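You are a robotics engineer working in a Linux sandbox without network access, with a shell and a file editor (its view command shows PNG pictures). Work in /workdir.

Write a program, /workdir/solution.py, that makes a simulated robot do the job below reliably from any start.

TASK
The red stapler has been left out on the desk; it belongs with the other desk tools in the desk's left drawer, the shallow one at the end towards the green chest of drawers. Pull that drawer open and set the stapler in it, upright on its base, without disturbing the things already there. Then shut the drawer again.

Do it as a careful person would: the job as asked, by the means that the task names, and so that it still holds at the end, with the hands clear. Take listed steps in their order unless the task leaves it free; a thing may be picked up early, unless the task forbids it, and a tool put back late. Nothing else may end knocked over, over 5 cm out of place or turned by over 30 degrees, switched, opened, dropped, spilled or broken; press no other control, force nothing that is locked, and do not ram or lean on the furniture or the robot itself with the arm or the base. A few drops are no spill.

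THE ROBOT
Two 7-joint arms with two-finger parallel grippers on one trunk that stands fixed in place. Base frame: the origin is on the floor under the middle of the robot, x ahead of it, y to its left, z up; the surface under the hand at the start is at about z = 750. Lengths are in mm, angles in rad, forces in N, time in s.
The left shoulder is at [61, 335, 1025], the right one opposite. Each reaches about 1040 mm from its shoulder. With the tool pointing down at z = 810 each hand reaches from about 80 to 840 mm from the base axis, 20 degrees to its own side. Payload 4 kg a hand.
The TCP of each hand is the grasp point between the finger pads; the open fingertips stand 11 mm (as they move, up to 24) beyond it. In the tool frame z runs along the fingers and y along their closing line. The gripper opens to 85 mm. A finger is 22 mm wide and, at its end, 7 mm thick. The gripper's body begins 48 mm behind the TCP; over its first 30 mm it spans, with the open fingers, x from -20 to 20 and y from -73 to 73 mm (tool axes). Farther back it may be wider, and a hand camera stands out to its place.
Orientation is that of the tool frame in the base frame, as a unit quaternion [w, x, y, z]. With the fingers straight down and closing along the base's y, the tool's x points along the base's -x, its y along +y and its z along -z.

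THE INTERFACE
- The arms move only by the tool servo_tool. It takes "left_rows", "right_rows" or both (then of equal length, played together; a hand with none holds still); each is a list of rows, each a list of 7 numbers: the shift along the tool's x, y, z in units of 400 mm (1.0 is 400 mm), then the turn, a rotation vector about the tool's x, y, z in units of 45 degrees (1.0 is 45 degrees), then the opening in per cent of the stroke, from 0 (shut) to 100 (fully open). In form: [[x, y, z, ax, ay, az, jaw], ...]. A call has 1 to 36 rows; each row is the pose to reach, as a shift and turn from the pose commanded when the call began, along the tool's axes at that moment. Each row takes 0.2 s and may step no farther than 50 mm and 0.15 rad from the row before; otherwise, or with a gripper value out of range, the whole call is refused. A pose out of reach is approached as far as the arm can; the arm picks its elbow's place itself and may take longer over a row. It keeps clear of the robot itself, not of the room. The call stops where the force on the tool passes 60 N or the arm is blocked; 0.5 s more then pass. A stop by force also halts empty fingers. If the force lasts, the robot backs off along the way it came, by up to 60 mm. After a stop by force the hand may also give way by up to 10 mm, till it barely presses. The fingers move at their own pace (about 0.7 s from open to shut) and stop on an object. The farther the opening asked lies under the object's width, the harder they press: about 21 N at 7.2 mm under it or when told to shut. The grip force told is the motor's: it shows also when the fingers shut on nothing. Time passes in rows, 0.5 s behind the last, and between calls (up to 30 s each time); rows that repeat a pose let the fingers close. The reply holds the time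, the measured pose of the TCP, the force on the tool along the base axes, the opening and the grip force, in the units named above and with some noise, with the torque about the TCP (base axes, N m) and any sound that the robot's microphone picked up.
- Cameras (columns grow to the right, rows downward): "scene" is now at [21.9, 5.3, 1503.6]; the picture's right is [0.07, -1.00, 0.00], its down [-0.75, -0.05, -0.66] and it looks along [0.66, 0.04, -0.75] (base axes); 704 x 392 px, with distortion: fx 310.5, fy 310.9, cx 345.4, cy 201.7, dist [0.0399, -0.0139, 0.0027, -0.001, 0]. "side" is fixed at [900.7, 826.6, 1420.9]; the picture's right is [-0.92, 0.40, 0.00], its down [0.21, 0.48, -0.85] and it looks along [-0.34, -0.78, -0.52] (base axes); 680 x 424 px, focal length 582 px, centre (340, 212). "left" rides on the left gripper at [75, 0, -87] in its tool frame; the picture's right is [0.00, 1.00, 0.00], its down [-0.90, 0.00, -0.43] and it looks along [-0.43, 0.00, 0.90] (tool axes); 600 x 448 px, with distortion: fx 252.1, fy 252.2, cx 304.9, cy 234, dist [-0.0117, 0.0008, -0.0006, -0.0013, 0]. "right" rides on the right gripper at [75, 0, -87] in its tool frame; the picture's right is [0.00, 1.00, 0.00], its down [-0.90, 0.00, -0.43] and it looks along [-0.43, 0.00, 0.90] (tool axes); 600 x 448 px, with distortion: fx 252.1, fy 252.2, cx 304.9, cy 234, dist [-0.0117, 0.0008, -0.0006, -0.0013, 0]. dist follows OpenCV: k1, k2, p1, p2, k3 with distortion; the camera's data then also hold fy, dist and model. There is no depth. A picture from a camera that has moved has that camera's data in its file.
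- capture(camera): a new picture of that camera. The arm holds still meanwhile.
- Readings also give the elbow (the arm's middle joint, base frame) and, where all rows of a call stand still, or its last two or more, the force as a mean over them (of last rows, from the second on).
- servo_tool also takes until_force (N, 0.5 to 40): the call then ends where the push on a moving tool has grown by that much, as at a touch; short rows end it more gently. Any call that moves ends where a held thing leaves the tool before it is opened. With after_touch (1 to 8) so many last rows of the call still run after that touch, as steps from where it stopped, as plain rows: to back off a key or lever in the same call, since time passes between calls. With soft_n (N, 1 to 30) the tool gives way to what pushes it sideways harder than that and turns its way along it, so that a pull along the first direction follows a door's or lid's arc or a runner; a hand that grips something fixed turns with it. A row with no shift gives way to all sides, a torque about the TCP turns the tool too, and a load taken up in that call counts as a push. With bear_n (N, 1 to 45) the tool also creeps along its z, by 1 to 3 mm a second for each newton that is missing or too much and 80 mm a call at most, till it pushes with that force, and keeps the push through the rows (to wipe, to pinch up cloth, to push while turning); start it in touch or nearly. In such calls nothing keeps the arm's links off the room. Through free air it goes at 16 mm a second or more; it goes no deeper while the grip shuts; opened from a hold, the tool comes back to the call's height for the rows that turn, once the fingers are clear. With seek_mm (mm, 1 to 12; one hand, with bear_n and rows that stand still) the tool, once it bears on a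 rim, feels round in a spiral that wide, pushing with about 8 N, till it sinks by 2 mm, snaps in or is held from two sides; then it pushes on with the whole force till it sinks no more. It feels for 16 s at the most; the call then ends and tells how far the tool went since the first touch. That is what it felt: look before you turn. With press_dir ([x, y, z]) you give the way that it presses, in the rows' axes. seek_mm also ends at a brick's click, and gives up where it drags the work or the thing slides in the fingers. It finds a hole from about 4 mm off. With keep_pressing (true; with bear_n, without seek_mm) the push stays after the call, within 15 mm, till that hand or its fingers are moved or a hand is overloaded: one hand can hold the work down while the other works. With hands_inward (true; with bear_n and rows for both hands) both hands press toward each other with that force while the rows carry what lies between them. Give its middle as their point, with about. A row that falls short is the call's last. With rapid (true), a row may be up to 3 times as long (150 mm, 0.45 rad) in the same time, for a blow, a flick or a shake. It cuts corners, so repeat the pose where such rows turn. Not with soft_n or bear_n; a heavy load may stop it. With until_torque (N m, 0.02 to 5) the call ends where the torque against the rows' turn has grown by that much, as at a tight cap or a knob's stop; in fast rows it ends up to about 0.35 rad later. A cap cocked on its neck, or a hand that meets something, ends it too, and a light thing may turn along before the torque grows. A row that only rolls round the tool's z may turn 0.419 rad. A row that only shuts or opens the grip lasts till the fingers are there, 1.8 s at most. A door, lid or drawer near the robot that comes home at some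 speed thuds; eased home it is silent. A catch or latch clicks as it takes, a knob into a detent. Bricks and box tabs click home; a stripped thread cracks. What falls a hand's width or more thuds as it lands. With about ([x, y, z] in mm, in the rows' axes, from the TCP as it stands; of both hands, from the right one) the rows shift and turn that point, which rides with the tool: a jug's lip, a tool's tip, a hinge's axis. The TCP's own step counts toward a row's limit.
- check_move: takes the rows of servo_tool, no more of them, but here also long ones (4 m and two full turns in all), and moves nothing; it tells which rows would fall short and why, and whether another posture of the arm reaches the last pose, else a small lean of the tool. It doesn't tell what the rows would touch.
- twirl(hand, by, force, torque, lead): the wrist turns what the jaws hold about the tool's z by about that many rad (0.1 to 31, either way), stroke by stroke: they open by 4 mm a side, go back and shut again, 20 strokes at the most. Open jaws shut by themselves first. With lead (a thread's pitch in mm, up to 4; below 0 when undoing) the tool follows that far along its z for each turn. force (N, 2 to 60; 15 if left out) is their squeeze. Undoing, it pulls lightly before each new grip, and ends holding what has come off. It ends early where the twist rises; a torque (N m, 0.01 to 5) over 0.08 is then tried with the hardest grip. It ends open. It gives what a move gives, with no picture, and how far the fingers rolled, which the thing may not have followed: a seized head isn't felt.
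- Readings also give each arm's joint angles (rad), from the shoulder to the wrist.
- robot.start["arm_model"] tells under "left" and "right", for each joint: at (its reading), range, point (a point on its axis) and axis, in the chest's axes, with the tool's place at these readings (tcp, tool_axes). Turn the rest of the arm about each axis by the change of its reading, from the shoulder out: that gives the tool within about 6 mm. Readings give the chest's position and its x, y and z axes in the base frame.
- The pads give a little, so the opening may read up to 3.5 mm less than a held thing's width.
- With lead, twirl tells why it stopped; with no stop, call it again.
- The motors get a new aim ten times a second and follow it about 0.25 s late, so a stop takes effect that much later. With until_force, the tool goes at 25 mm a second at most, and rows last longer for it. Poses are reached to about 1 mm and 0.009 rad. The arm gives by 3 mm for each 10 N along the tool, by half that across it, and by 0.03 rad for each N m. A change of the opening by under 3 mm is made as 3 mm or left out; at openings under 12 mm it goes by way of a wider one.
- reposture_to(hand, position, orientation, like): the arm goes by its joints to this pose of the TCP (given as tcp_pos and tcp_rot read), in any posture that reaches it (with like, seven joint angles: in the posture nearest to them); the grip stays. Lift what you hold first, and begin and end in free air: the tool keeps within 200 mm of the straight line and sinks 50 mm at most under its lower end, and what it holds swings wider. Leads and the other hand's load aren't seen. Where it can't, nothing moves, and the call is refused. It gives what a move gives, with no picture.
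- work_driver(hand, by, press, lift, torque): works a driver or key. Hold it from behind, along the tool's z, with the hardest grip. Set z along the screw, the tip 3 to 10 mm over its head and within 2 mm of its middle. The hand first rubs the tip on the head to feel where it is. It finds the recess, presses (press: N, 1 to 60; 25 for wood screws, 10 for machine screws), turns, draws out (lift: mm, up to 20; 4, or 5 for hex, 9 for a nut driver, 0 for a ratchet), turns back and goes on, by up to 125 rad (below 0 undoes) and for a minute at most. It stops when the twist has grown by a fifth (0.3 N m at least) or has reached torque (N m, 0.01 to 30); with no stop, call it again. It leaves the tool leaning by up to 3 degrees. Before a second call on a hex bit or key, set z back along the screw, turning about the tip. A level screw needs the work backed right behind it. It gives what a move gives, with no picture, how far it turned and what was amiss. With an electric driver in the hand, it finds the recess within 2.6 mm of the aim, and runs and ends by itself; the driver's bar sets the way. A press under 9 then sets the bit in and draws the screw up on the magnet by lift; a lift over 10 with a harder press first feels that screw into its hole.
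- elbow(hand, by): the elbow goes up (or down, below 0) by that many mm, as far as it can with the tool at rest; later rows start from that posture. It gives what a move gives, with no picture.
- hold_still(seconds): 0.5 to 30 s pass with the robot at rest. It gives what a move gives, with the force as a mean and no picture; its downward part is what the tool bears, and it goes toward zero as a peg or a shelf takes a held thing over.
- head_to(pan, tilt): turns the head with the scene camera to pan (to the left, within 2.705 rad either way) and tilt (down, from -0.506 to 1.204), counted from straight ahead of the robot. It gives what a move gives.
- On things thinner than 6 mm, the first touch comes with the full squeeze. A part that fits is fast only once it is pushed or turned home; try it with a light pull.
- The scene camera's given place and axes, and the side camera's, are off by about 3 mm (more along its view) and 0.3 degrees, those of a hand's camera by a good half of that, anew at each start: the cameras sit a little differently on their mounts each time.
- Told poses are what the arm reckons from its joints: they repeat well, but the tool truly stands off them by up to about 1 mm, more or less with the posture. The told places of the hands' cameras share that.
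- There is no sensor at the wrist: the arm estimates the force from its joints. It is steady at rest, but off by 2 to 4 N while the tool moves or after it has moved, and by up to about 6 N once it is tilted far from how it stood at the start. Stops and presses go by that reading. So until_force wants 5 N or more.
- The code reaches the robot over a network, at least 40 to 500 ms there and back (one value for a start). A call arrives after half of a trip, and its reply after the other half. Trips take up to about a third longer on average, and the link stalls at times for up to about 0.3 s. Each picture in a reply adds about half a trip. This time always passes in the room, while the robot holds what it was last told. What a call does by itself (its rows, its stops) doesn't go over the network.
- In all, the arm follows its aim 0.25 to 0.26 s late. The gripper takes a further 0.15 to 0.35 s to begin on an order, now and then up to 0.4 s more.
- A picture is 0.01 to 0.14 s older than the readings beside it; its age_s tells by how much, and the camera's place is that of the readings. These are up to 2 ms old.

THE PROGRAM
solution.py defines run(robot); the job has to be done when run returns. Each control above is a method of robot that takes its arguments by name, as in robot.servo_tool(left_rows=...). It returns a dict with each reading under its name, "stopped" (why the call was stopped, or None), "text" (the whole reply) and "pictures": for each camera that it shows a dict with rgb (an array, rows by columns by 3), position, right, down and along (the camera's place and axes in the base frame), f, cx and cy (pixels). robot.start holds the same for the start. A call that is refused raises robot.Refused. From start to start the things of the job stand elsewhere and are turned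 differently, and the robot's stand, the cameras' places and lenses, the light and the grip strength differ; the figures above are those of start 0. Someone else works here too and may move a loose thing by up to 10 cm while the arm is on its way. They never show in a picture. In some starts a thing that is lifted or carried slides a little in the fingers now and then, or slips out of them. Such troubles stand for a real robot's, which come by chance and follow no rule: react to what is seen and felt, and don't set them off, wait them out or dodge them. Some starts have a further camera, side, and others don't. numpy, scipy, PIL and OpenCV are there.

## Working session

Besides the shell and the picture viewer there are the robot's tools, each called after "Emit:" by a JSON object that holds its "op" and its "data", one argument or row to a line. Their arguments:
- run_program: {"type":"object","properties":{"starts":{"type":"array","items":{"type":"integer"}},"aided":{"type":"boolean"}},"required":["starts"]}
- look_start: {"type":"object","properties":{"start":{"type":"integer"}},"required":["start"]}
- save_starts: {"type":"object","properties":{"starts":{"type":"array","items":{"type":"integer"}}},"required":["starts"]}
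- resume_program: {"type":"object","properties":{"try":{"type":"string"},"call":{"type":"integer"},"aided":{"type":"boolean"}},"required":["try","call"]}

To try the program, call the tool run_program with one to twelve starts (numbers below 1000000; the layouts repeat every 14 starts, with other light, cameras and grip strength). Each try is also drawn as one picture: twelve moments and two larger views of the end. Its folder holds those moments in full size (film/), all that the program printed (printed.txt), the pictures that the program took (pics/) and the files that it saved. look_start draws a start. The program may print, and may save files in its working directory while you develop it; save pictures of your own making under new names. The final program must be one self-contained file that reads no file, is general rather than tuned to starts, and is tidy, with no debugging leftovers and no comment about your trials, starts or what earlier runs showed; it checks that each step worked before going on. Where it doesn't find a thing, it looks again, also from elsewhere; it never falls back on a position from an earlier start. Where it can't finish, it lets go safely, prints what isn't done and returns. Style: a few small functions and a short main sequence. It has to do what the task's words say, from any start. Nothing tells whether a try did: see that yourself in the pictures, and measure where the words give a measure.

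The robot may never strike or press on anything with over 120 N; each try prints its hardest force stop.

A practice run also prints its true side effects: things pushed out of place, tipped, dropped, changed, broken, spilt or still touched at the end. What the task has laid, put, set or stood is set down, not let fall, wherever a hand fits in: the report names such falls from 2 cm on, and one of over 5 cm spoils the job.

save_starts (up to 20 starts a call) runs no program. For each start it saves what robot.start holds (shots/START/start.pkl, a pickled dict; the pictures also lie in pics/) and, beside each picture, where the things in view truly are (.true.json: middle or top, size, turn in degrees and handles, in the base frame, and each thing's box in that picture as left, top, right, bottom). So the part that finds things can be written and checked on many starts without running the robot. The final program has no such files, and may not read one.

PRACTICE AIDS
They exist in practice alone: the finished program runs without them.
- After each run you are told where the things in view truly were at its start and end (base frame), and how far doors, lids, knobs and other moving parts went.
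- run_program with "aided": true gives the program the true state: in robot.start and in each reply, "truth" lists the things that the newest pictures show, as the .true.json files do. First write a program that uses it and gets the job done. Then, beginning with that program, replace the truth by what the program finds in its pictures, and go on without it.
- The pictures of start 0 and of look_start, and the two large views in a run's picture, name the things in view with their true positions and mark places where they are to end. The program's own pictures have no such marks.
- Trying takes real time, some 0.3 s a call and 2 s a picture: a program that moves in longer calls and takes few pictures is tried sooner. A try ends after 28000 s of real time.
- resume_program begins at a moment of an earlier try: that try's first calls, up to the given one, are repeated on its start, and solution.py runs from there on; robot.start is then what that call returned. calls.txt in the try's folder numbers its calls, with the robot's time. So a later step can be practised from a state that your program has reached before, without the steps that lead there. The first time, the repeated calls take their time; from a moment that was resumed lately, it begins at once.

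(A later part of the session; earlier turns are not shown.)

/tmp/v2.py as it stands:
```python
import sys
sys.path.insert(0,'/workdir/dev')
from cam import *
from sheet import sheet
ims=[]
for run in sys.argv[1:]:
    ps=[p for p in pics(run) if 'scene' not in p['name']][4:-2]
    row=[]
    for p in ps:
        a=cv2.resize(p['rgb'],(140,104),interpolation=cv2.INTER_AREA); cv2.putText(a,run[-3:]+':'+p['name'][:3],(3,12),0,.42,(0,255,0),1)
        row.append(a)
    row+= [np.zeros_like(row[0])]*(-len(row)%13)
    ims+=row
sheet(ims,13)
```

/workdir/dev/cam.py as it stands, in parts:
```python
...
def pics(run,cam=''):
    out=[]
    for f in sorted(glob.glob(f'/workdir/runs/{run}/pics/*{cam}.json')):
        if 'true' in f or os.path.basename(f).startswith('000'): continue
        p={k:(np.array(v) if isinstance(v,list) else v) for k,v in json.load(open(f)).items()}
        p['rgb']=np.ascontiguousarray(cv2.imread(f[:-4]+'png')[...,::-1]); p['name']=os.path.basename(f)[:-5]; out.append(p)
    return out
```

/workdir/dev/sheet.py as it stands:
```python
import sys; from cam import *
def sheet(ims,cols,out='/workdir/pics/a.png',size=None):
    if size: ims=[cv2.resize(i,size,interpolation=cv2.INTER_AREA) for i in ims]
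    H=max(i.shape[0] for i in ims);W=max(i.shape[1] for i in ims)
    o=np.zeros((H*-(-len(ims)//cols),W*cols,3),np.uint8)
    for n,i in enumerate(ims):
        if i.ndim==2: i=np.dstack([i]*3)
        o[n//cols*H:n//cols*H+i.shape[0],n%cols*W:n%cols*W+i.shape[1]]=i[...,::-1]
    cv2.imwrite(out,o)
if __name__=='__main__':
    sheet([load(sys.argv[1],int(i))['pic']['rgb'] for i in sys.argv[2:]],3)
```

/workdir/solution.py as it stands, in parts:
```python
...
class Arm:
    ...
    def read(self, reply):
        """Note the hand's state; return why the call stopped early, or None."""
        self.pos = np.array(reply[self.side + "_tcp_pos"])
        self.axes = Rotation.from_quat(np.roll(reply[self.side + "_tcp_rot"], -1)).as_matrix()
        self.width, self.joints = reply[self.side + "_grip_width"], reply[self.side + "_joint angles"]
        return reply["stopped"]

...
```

Emit:
{"op": "run_program", "data": {
  "starts": [310,311,313,314,315,316,317,318,319,320,321,322]
}}

```text
start 310: the program ran to its end; ended at 146 s after 69 calls; force stops 0; side effects: none; picture: runs/045_start310/film.png
truly, at the start (base frame, mm): desk left drawer middle [928.0, -210.0, 633.0], slid to 0.0 (shut 0.0, open 380.0); stapler middle [806.0, -147.0, 766.0], turned -48.0 degrees; stapler arm middle [807.0, -148.0, 791.0], turned to -0.0 degrees (shut 0.0, open 9.0); pen middle [640.0, -626.0, 755.0], turned -65.0 degrees; index card middle [806.0, -580.0, 750.0], its own corners [[820.0, -507.0, 750.0], [735.0, -601.0, 750.0], [792.0, -652.0, 750.0], [877.0, -558.0, 750.0]], 100% lying open
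truly, at the end (base frame, mm): desk left drawer middle [928.0, -210.0, 633.0], slid to 0.0 (shut 0.0, open 380.0); stapler middle [750.0, -344.0, 623.0], turned -45.0 degrees; pen middle [640.0, -626.0, 755.0], turned -65.0 degrees; pencil middle [612.0, -682.0, 754.0], turned -53.0 degrees; coaster middle [523.0, -778.0, 753.0], turned -135.0 degrees; stapler arm middle [751.0, -345.0, 648.0], turned to -0.0 degrees (shut 0.0, open 9.0)
truly, parts that move: desk left drawer slides from 0 (shut) to 380 (open) mm: 0 at the start, 0 to 336.1 on the way, 0 at the end; stapler arm turns from 0 (shut) to 9 (open) degrees: -0 at the start, -0 to 0.3 on the way, -0 at the end; notebook cover turns from 0 (shut) to 175 (open) degrees: -0 at the start, -0 to -0 on the way, -0 at the end; hole punch lever turns from 0 (shut) to 16 (open) degrees: -0 at the start, -0 to -0 on the way, -0 at the end
The stapler stands in the drawer, and the drawer is shut.

start 311: the program ran to its end; ended at 142 s after 69 calls; force stops 0; side effects: none; picture: runs/045_start311/film.png
truly, at the start (base frame, mm): desk left drawer middle [964.0, -246.0, 633.0], slid to 0.0 (shut 0.0, open 380.0); stapler middle [693.0, -416.0, 766.0], turned 127.0 degrees; stapler arm middle [692.0, -415.0, 791.0], turned to -0.0 degrees (shut 0.0, open 9.0)
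truly, at the end (base frame, mm): desk left drawer middle [964.0, -246.0, 633.0], slid to 0.0 (shut 0.0, open 380.0); stapler middle [773.0, -383.0, 623.0], turned 134.0 degrees; stapler arm middle [772.0, -382.0, 648.0], turned to -0.0 degrees (shut 0.0, open 9.0)
truly, parts that move: desk left drawer slides from 0 (shut) to 380 (open) mm: 0 at the start, 0 to 332 on the way, 0 at the end; stapler arm turns from 0 (shut) to 9 (open) degrees: -0 at the start, -0 to 0.1 on the way, -0 at the end; notebook cover turns from 0 (shut) to 175 (open) degrees: -0 at the start, -0 to -0 on the way, -0 at the end; hole punch lever turns from 0 (shut) to 16 (open) degrees: -0 at the start, -0 to -0 on the way, -0 at the end
The stapler stands in the drawer, and the drawer is shut.

start 313: the program ran to its end; ended at 154 s after 70 calls; force stops 0; side effects: none; picture: runs/045_start313/film.png
truly, at the start (base frame, mm): desk left drawer middle [964.0, -246.0, 633.0], slid to 0.0 (shut 0.0, open 380.0); stapler middle [693.0, -328.0, 766.0], turned -165.0 degrees; stapler arm middle [692.0, -328.0, 791.0], turned to -0.0 degrees (shut 0.0, open 9.0); pen middle [708.0, -664.0, 755.0], turned -65.0 degrees
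truly, at the end (base frame, mm): desk left drawer middle [964.0, -246.0, 633.0], slid to 0.0 (shut 0.0, open 380.0); stapler middle [771.0, -384.0, 623.0], turned 135.0 degrees; stapler arm middle [770.0, -383.0, 648.0], turned to -0.0 degrees (shut 0.0, open 9.0)
truly, parts that move: desk left drawer slides from 0 (shut) to 380 (open) mm: 0 at the start, 0 to 335.6 on the way, 0 at the end; stapler arm turns from 0 (shut) to 9 (open) degrees: -0 at the start, -0 to -0 on the way, -0 at the end; notebook cover turns from 0 (shut) to 175 (open) degrees: -0 at the start, -0 to -0 on the way, -0 at the end; hole punch lever turns from 0 (shut) to 16 (open) degrees: -0 at the start, -0 to -0 on the way, -0 at the end
The stapler stands in the drawer, and the drawer is shut.

start 314: the program ran to its end; ended at 182 s after 93 calls; force stops 0; side effects: none; picture: runs/045_start314/film.png
truly, at the start (base frame, mm): desk left drawer middle [928.0, -210.0, 633.0], slid to 0.0 (shut 0.0, open 380.0); stapler middle [724.0, -423.0, 766.0], turned 38.0 degrees; stapler arm middle [725.0, -422.0, 791.0], turned to -0.0 degrees (shut 0.0, open 9.0)
truly, at the end (base frame, mm): desk left drawer middle [928.0, -210.0, 633.0], slid to 0.0 (shut 0.0, open 380.0); stapler middle [736.0, -352.0, 623.0], turned -45.0 degrees; pen middle [644.0, -657.0, 755.0], turned -65.0 degrees; pencil middle [615.0, -714.0, 754.0], turned -53.0 degrees; coaster middle [523.0, -778.0, 753.0], turned -135.0 degrees
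truly, parts that move: desk left drawer slides from 0 (shut) to 380 (open) mm: 0 at the start, 0 to 337.4 on the way, 0 at the end; stapler arm turns from 0 (shut) to 9 (open) degrees: -0 at the start, -0 to -0 on the way, -0 at the end; notebook cover turns from 0 (shut) to 175 (open) degrees: -0 at the start, -0 to -0 on the way, -0 at the end; hole punch lever turns from 0 (shut) to 16 (open) degrees: -0 at the start, -0 to -0 on the way, -0 at the end
The stapler stands in the drawer, and the drawer is shut.

start 315: the program ran to its end; ended at 194 s after 83 calls; force stops 0; side effects: none; picture: runs/045_start315/film.png
truly, at the start (base frame, mm): desk left drawer middle [964.0, -246.0, 633.0], slid to 0.0 (shut 0.0, open 380.0); stapler middle [748.0, -175.0, 766.0], turned 45.0 degrees; stapler arm middle [749.0, -174.0, 791.0], turned to -0.0 degrees (shut 0.0, open 9.0)
truly, at the end (base frame, mm): desk left drawer middle [964.0, -246.0, 633.0], slid to 0.0 (shut 0.0, open 380.0); stapler middle [777.0, -376.0, 623.0], turned -45.0 degrees; stapler arm middle [778.0, -377.0, 648.0], turned to -0.0 degrees (shut 0.0, open 9.0)
truly, parts that move: desk left drawer slides from 0 (shut) to 380 (open) mm: 0 at the start, 0 to 334.5 on the way, 0 at the end; stapler arm turns from 0 (shut) to 9 (open) degrees: -0 at the start, -0 to -0 on the way, -0 at the end; notebook cover turns from 0 (shut) to 175 (open) degrees: -0 at the start, -0 to -0 on the way, -0 at the end; hole punch lever turns from 0 (shut) to 16 (open) degrees: -0 at the start, -0 to -0 on the way, -0 at the end
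The stapler stands in the drawer, and the drawer is shut.

start 316: the program ran to its end; ended at 147 s after 69 calls; force stops 0; side effects: none; picture: runs/045_start316/film.png
truly, at the start (base frame, mm): desk left drawer middle [964.0, -246.0, 633.0], slid to 0.0 (shut 0.0, open 380.0); stapler middle [837.0, -358.0, 766.0], turned -112.0 degrees; stapler arm middle [837.0, -359.0, 791.0], turned to -0.0 degrees (shut 0.0, open 9.0); pen middle [674.0, -660.0, 755.0], turned -65.0 degrees
truly, at the end (base frame, mm): desk left drawer middle [964.0, -246.0, 633.0], slid to 0.0 (shut 0.0, open 380.0); stapler middle [772.0, -389.0, 623.0], turned 135.0 degrees; pen middle [674.0, -660.0, 755.0], turned -65.0 degrees
truly, parts that move: desk left drawer slides from 0 (shut) to 380 (open) mm: 0 at the start, 0 to 335.1 on the way, 0 at the end; stapler arm turns from 0 (shut) to 9 (open) degrees: -0 at the start, -0 to 0.1 on the way, -0 at the end; notebook cover turns from 0 (shut) to 175 (open) degrees: -0 at the start, -0 to -0 on the way, -0 at the end; hole punch lever turns from 0 (shut) to 16 (open) degrees: -0 at the start, -0 to -0 on the way, -0 at the end
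The stapler stands in the drawer, and the drawer is shut.

start 317: the program ran to its end; ended at 168 s after 69 calls; force stops 0; side effects: none; picture: runs/045_start317/film.png
truly, at the start (base frame, mm): desk left drawer middle [964.0, -246.0, 633.0], slid to 0.0 (shut 0.0, open 380.0); stapler middle [638.0, -423.0, 766.0], turned -138.0 degrees; stapler arm middle [637.0, -424.0, 791.0], turned to -0.0 degrees (shut 0.0, open 9.0)
truly, at the end (base frame, mm): desk left drawer middle [964.0, -246.0, 633.0], slid to 0.0 (shut 0.0, open 380.0); stapler middle [773.0, -389.0, 623.0], turned 135.0 degrees
truly, parts that move: desk left drawer slides from 0 (shut) to 380 (open) mm: 0 at the start, 0 to 342.1 on the way, 0 at the end; stapler arm turns from 0 (shut) to 9 (open) degrees: -0 at the start, -0 to 0.4 on the way, -0 at the end; notebook cover turns from 0 (shut) to 175 (open) degrees: -0 at the start, -0 to -0 on the way, -0 at the end; hole punch lever turns from 0 (shut) to 16 (open) degrees: -0 at the start, -0 to -0 on the way, -0 at the end
The stapler stands in the drawer, and the drawer is shut.

start 318: the program ran to its end; ended at 157 s after 70 calls; force stops 0; side effects: none; picture: runs/045_start318/film.png
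truly, at the start (base frame, mm): desk left drawer middle [928.0, -140.0, 633.0], slid to 0.0 (shut 0.0, open 380.0); stapler middle [798.0, -44.0, 766.0], turned -145.0 degrees; stapler arm middle [797.0, -45.0, 791.0], turned to -0.0 degrees (shut 0.0, open 9.0)
truly, at the end (base frame, mm): desk left drawer middle [928.0, -140.0, 633.0], slid to 0.0 (shut 0.0, open 380.0); stapler middle [746.0, -272.0, 623.0], turned 135.0 degrees; pen middle [627.0, -603.0, 755.0], turned -65.0 degrees; coaster middle [523.0, -707.0, 753.0], turned -135.0 degrees; pencil middle [599.0, -660.0, 754.0], turned -53.0 degrees; stapler arm middle [745.0, -271.0, 648.0], turned to -0.0 degrees (shut 0.0, open 9.0)
truly, parts that move: desk left drawer slides from 0 (shut) to 380 (open) mm: 0 at the start, 0 to 334.1 on the way, 0 at the end; stapler arm turns from 0 (shut) to 9 (open) degrees: -0 at the start, -0 to -0 on the way, -0 at the end; notebook cover turns from 0 (shut) to 175 (open) degrees: -0 at the start, -0 to -0 on the way, -0 at the end; hole punch lever turns from 0 (shut) to 16 (open) degrees: -0 at the start, -0 to -0 on the way, -0 at the end
The stapler stands in the drawer, and the drawer is shut.

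start 319: the program ran to its end; ended at 217 s after 102 calls; force stops 0; side effects: none; picture: runs/045_start319/film.png
truly, at the start (base frame, mm): desk left drawer middle [964.0, -246.0, 633.0], slid to 0.0 (shut 0.0, open 380.0); stapler middle [767.0, -240.0, 766.0], turned 109.0 degrees; stapler arm middle [766.0, -239.0, 791.0], turned to -0.0 degrees (shut 0.0, open 9.0)
truly, at the end (base frame, mm): desk left drawer middle [964.0, -246.0, 633.0], slid to 0.0 (shut 0.0, open 380.0); stapler middle [766.0, -385.0, 623.0], turned 135.0 degrees; stapler arm middle [765.0, -384.0, 648.0], turned to -0.0 degrees (shut 0.0, open 9.0)
truly, parts that move: desk left drawer slides from 0 (shut) to 380 (open) mm: 0 at the start, 0 to 326.9 on the way, 0 at the end; stapler arm turns from 0 (shut) to 9 (open) degrees: -0 at the start, -0 to 0.4 on the way, -0 at the end; notebook cover turns from 0 (shut) to 175 (open) degrees: -0 at the start, -0 to -0 on the way, -0 at the end; hole punch lever turns from 0 (shut) to 16 (open) degrees: -0 at the start, -0 to -0 on the way, -0 at the end
The stapler stands in the drawer, and the drawer is shut.

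start 320: the program ran to its end; ended at 153 s after 69 calls; force stops 0; side effects: none; picture: runs/045_start320/film.png
truly, at the start (base frame, mm): desk left drawer middle [955.0, 157.0, 633.0], slid to 0.0 (shut 0.0, open 380.0); stapler middle [830.0, -215.0, 766.0], turned -11.0 degrees; stapler arm middle [831.0, -215.0, 791.0], turned to -0.0 degrees (shut 0.0, open 9.0)
truly, at the end (base frame, mm): desk left drawer middle [955.0, 157.0, 633.0], slid to 0.0 (shut 0.0, open 380.0); stapler middle [920.0, -77.0, 623.0], turned 1.0 degrees
truly, parts that move: desk left drawer slides from 0 (shut) to 380 (open) mm: 0 at the start, 0 to 338.9 on the way, 0 at the end; stapler arm turns from 0 (shut) to 9 (open) degrees: -0 at the start, -0 to 0.2 on the way, -0 at the end; notebook cover turns from 0 (shut) to 175 (open) degrees: -0 at the start, -0 to -0 on the way, -0 at the end; hole punch lever turns from 0 (shut) to 16 (open) degrees: -0 at the start, -0 to -0 on the way, -0 at the end; desk right drawer slides from 0 (shut) to 380 (open) mm: 0 at the start, 0 to 0 on the way, 0 at the end
The stapler stands in the drawer, and the drawer is shut.

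start 321: the program ran to its end; ended at 158 s after 69 calls; force stops 0; side effects: none; picture: runs/045_start321/film.png
truly, at the start (base frame, mm): desk left drawer middle [964.0, -175.0, 633.0], slid to 0.0 (shut 0.0, open 380.0); stapler middle [723.0, -259.0, 766.0], turned -64.0 degrees; stapler arm middle [724.0, -261.0, 791.0], turned to -0.0 degrees (shut 0.0, open 9.0); pen middle [674.0, -627.0, 755.0], turned -65.0 degrees; index card middle [842.0, -544.0, 750.0], its own corners [[856.0, -472.0, 750.0], [771.0, -566.0, 750.0], [827.0, -617.0, 750.0], [912.0, -523.0, 750.0]], 100% lying open; pencil middle [646.0, -684.0, 754.0], turned -53.0 degrees
truly, at the end (base frame, mm): desk left drawer middle [964.0, -175.0, 633.0], slid to 0.0 (shut 0.0, open 380.0); stapler middle [772.0, -316.0, 623.0], turned -46.0 degrees; pen middle [674.0, -627.0, 755.0], turned -65.0 degrees; coaster middle [559.0, -742.0, 753.0], turned -135.0 degrees; pencil middle [646.0, -684.0, 754.0], turned -53.0 degrees
truly, parts that move: desk left drawer slides from 0 (shut) to 380 (open) mm: 0 at the start, 0 to 339.7 on the way, 0 at the end; stapler arm turns from 0 (shut) to 9 (open) degrees: -0 at the start, -0 to 0.3 on the way, -0 at the end; notebook cover turns from 0 (shut) to 175 (open) degrees: -0 at the start, -0 to -0 on the way, -0 at the end; hole punch lever turns from 0 (shut) to 16 (open) degrees: -0 at the start, -0 to -0 on the way, -0 at the end
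The stapler stands in the drawer, and the drawer is shut.

start 322: the program ran to its end; ended at 155 s after 69 calls; force stops 0; side effects: none; picture: runs/045_start322/film.png
truly, at the start (base frame, mm): desk left drawer middle [893.0, -175.0, 633.0], slid to 0.0 (shut 0.0, open 380.0); stapler middle [788.0, -326.0, 766.0], turned -144.0 degrees; stapler arm middle [787.0, -327.0, 791.0], turned to -0.0 degrees (shut 0.0, open 9.0); pen middle [598.0, -633.0, 755.0], turned -65.0 degrees; index card middle [771.0, -544.0, 750.0], its own corners [[785.0, -472.0, 750.0], [700.0, -566.0, 750.0], [756.0, -617.0, 750.0], [841.0, -523.0, 750.0]], 100% lying open; pencil middle [569.0, -689.0, 754.0], turned -53.0 degrees
truly, at the end (base frame, mm): desk left drawer middle [893.0, -175.0, 633.0], slid to 0.0 (shut 0.0, open 380.0); stapler middle [700.0, -315.0, 623.0], turned 135.0 degrees; pen middle [598.0, -633.0, 755.0], turned -65.0 degrees; pencil middle [569.0, -689.0, 754.0], turned -53.0 degrees; coaster middle [488.0, -742.0, 753.0], turned -135.0 degrees; stapler arm middle [699.0, -314.0, 648.0], turned to -0.0 degrees (shut 0.0, open 9.0)
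truly, parts that move: desk left drawer slides from 0 (shut) to 380 (open) mm: 0 at the start, 0 to 330.5 on the way, 0 at the end; stapler arm turns from 0 (shut) to 9 (open) degrees: -0 at the start, -0 to -0 on the way, -0 at the end; notebook cover turns from 0 (shut) to 175 (open) degrees: -0 at the start, -0 to -0 on the way, -0 at the end; hole punch lever turns from 0 (shut) to 16 (open) degrees: -0 at the start, -0 to -0 on the way, -0 at the end
The stapler stands in the drawer, and the drawer is shut.
```

Emit:
{"op": "run_program", "data": {
  "starts": [323]
}}

```text
start 323: the program ran to its end; ended at 177 s after 89 calls; force stops 0; side effects: none; picture: runs/046_start323/film.png
truly, at the start (base frame, mm): desk left drawer middle [964.0, -246.0, 633.0], slid to 0.0 (shut 0.0, open 380.0); stapler middle [784.0, -199.0, 766.0], turned -148.0 degrees; stapler arm middle [783.0, -199.0, 791.0], turned to -0.0 degrees (shut 0.0, open 9.0); pen middle [659.0, -713.0, 755.0], turned -65.0 degrees; index card middle [842.0, -615.0, 750.0], its own corners [[856.0, -542.0, 750.0], [771.0, -637.0, 750.0], [827.0, -688.0, 750.0], [912.0, -593.0, 750.0]], 100% lying open
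truly, at the end (base frame, mm): desk left drawer middle [964.0, -246.0, 633.0], slid to 0.0 (shut 0.0, open 380.0); stapler middle [776.0, -388.0, 623.0], turned 135.0 degrees
truly, parts that move: desk left drawer slides from 0 (shut) to 380 (open) mm: 0 at the start, 0 to 340.3 on the way, 0 at the end; stapler arm turns from 0 (shut) to 9 (open) degrees: -0 at the start, -0 to 1.9 on the way, -0 at the end; notebook cover turns from 0 (shut) to 175 (open) degrees: -0 at the start, -0 to -0 on the way, -0 at the end; hole punch lever turns from 0 (shut) to 16 (open) degrees: -0 at the start, -0 to -0 on the way, -0 at the end
The stapler stands in the drawer, and the drawer is shut.
```

```bash
cd /workdir/dev && cat > /tmp/e.py <<'E'
import sys
sys.path.insert(0,'/workdir/dev')
from cam import *
from sheet import sheet
ims=[]
for d in sorted(glob.glob('/workdir/runs/04[456]_*')):
    run=os.path.basename(d); ps=[p for p in pics(run) if 'scene' not in p['name']]
    a=cv2.resize(ps[-3]['rgb'],(170,127),interpolation=cv2.INTER_AREA); cv2.putText(a,run[9:],(5,16),0,.5,(0,255,0),2)
    ims+=[a,cv2.resize(ps[-1]['rgb'],(170,127),interpolation=cv2.INTER_AREA)]
sheet(ims,10)
E
python3 /tmp/e.py; cp ../pics/a.png ../pics/e44.png
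python3 /tmp/v2.py 044_start326 044_start354 044_start438 044_start382 044_start424; cp ../pics/a.png ../pics/l1.png
python3 /tmp/v2.py 044_start466 045_start314 045_start315 045_start319 046_start323; cp ../pics/a.png ../pics/l2.png; cmp ../solution.py final_v5.py && echo same
```

```text
same
```

View /workdir/pics/e44.png

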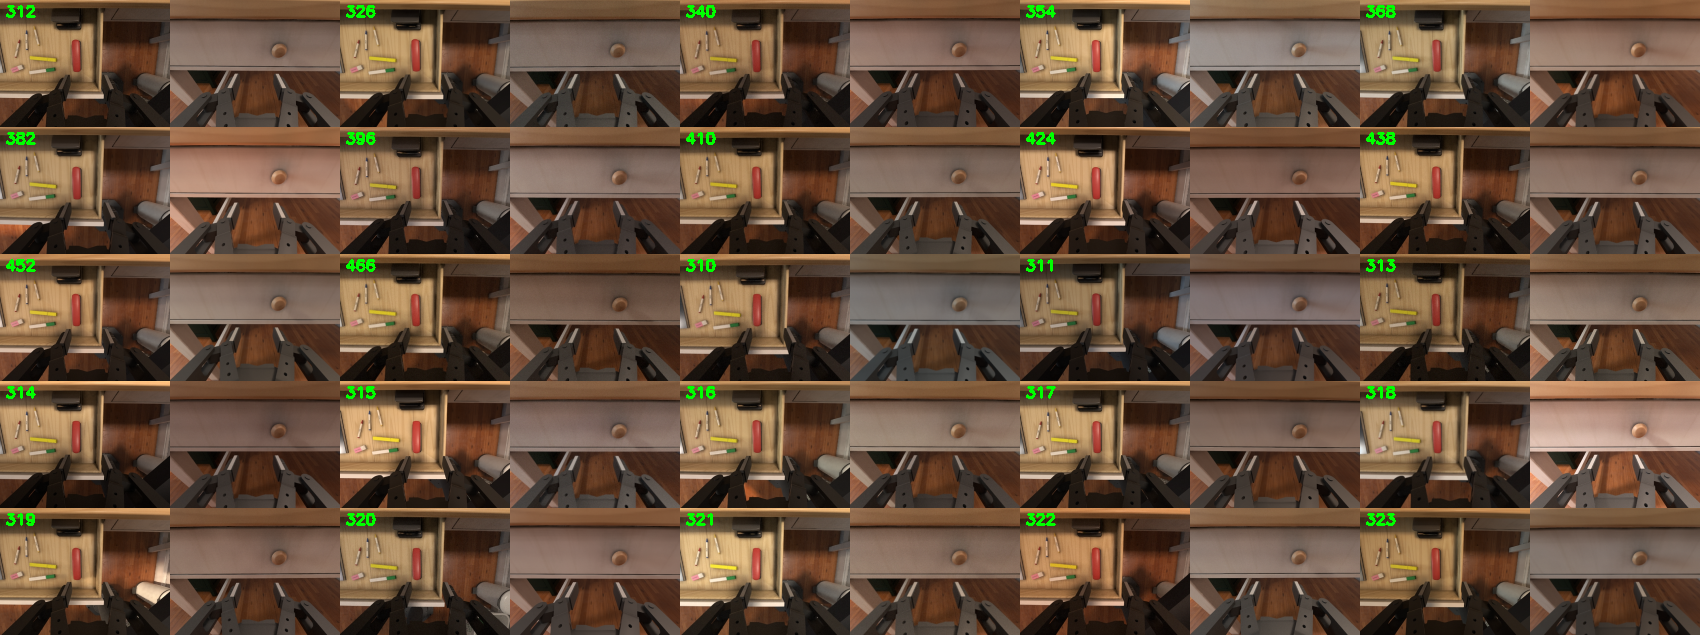

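View /workdir/pics/l1.png

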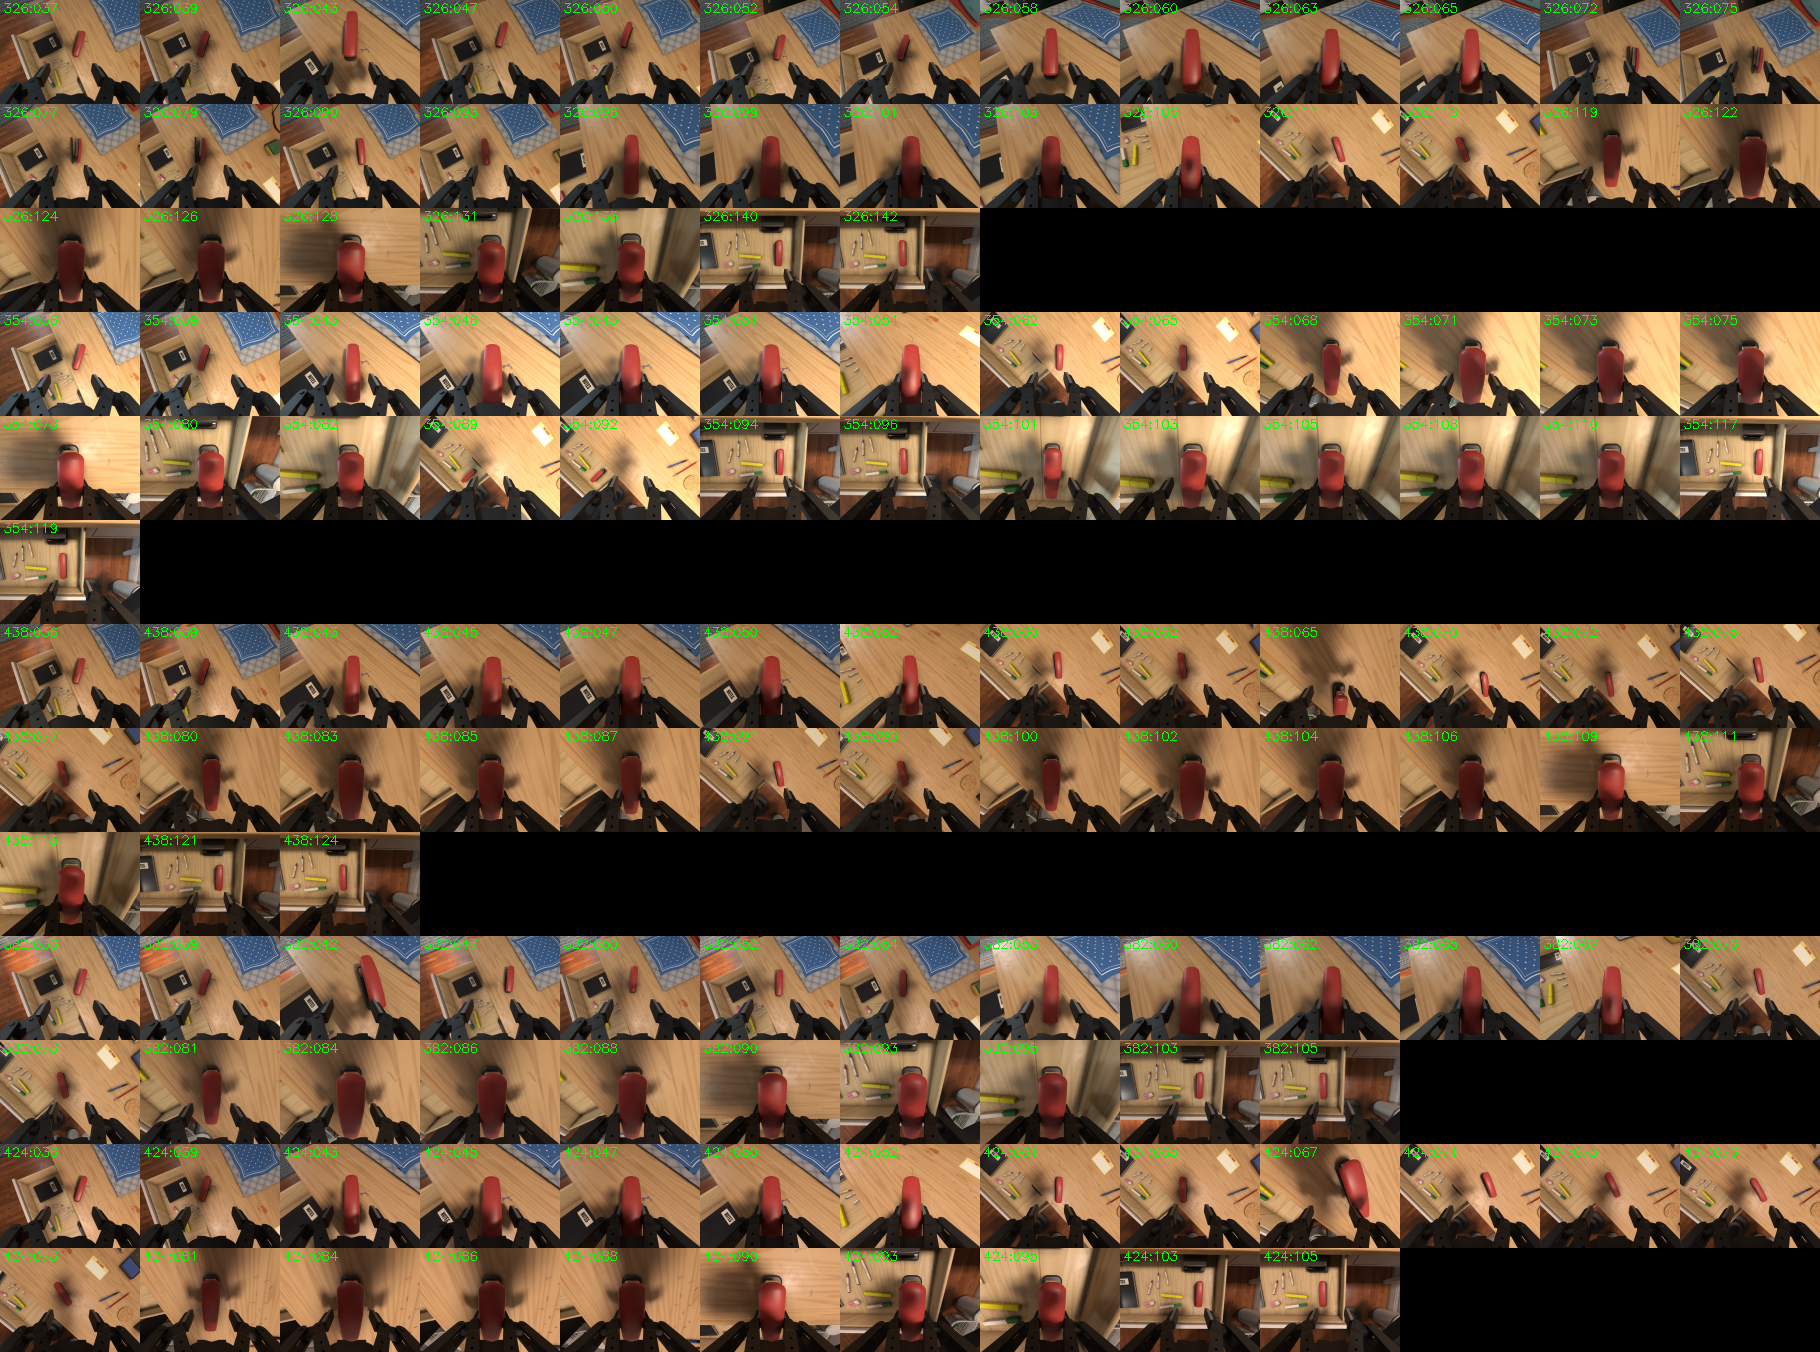

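View /workdir/pics/l2.png

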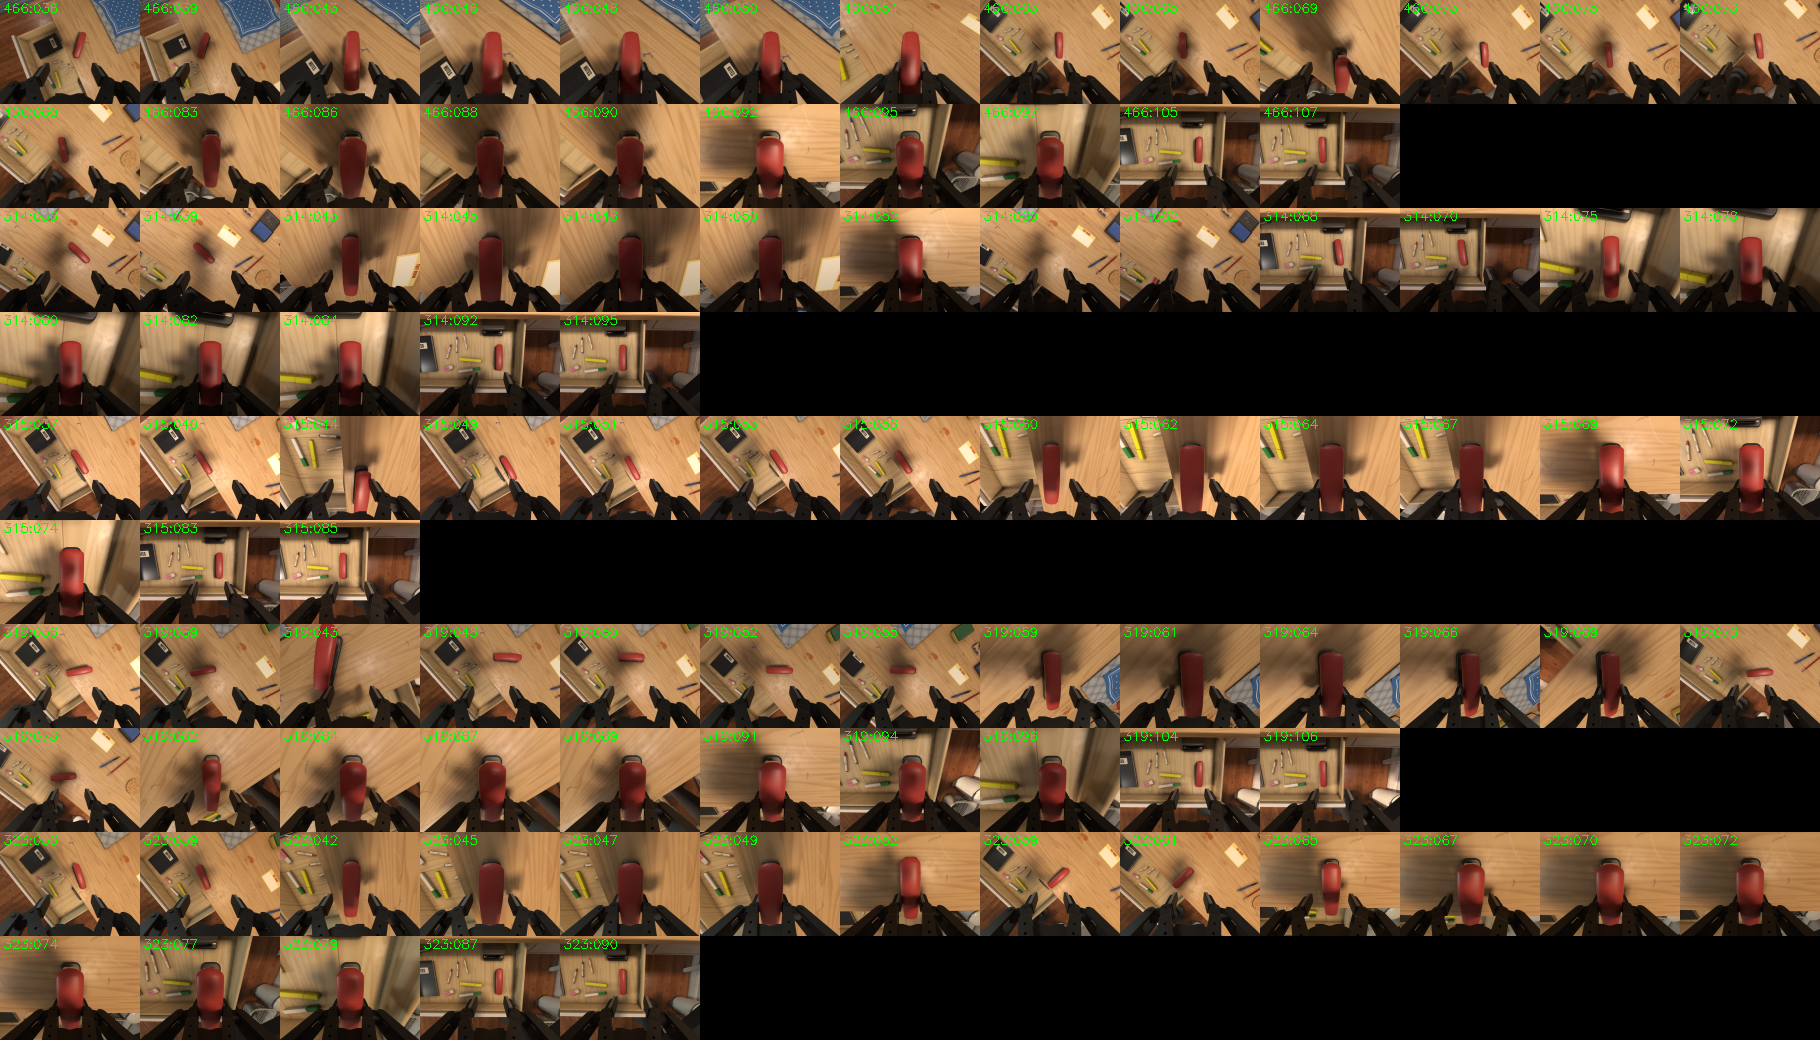

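```bash
cd /workdir && cmp solution.py dev/final_v5.py && echo same && python3 -c "import ast;ast.parse(open('solution.py').read());print('parses')" && wc -l solution.py && grep -nE "truth|open\(|imwrite|pickle|np\.save|np\.load" solution.py || true
```

```text
same
parses
710 solution.py
```

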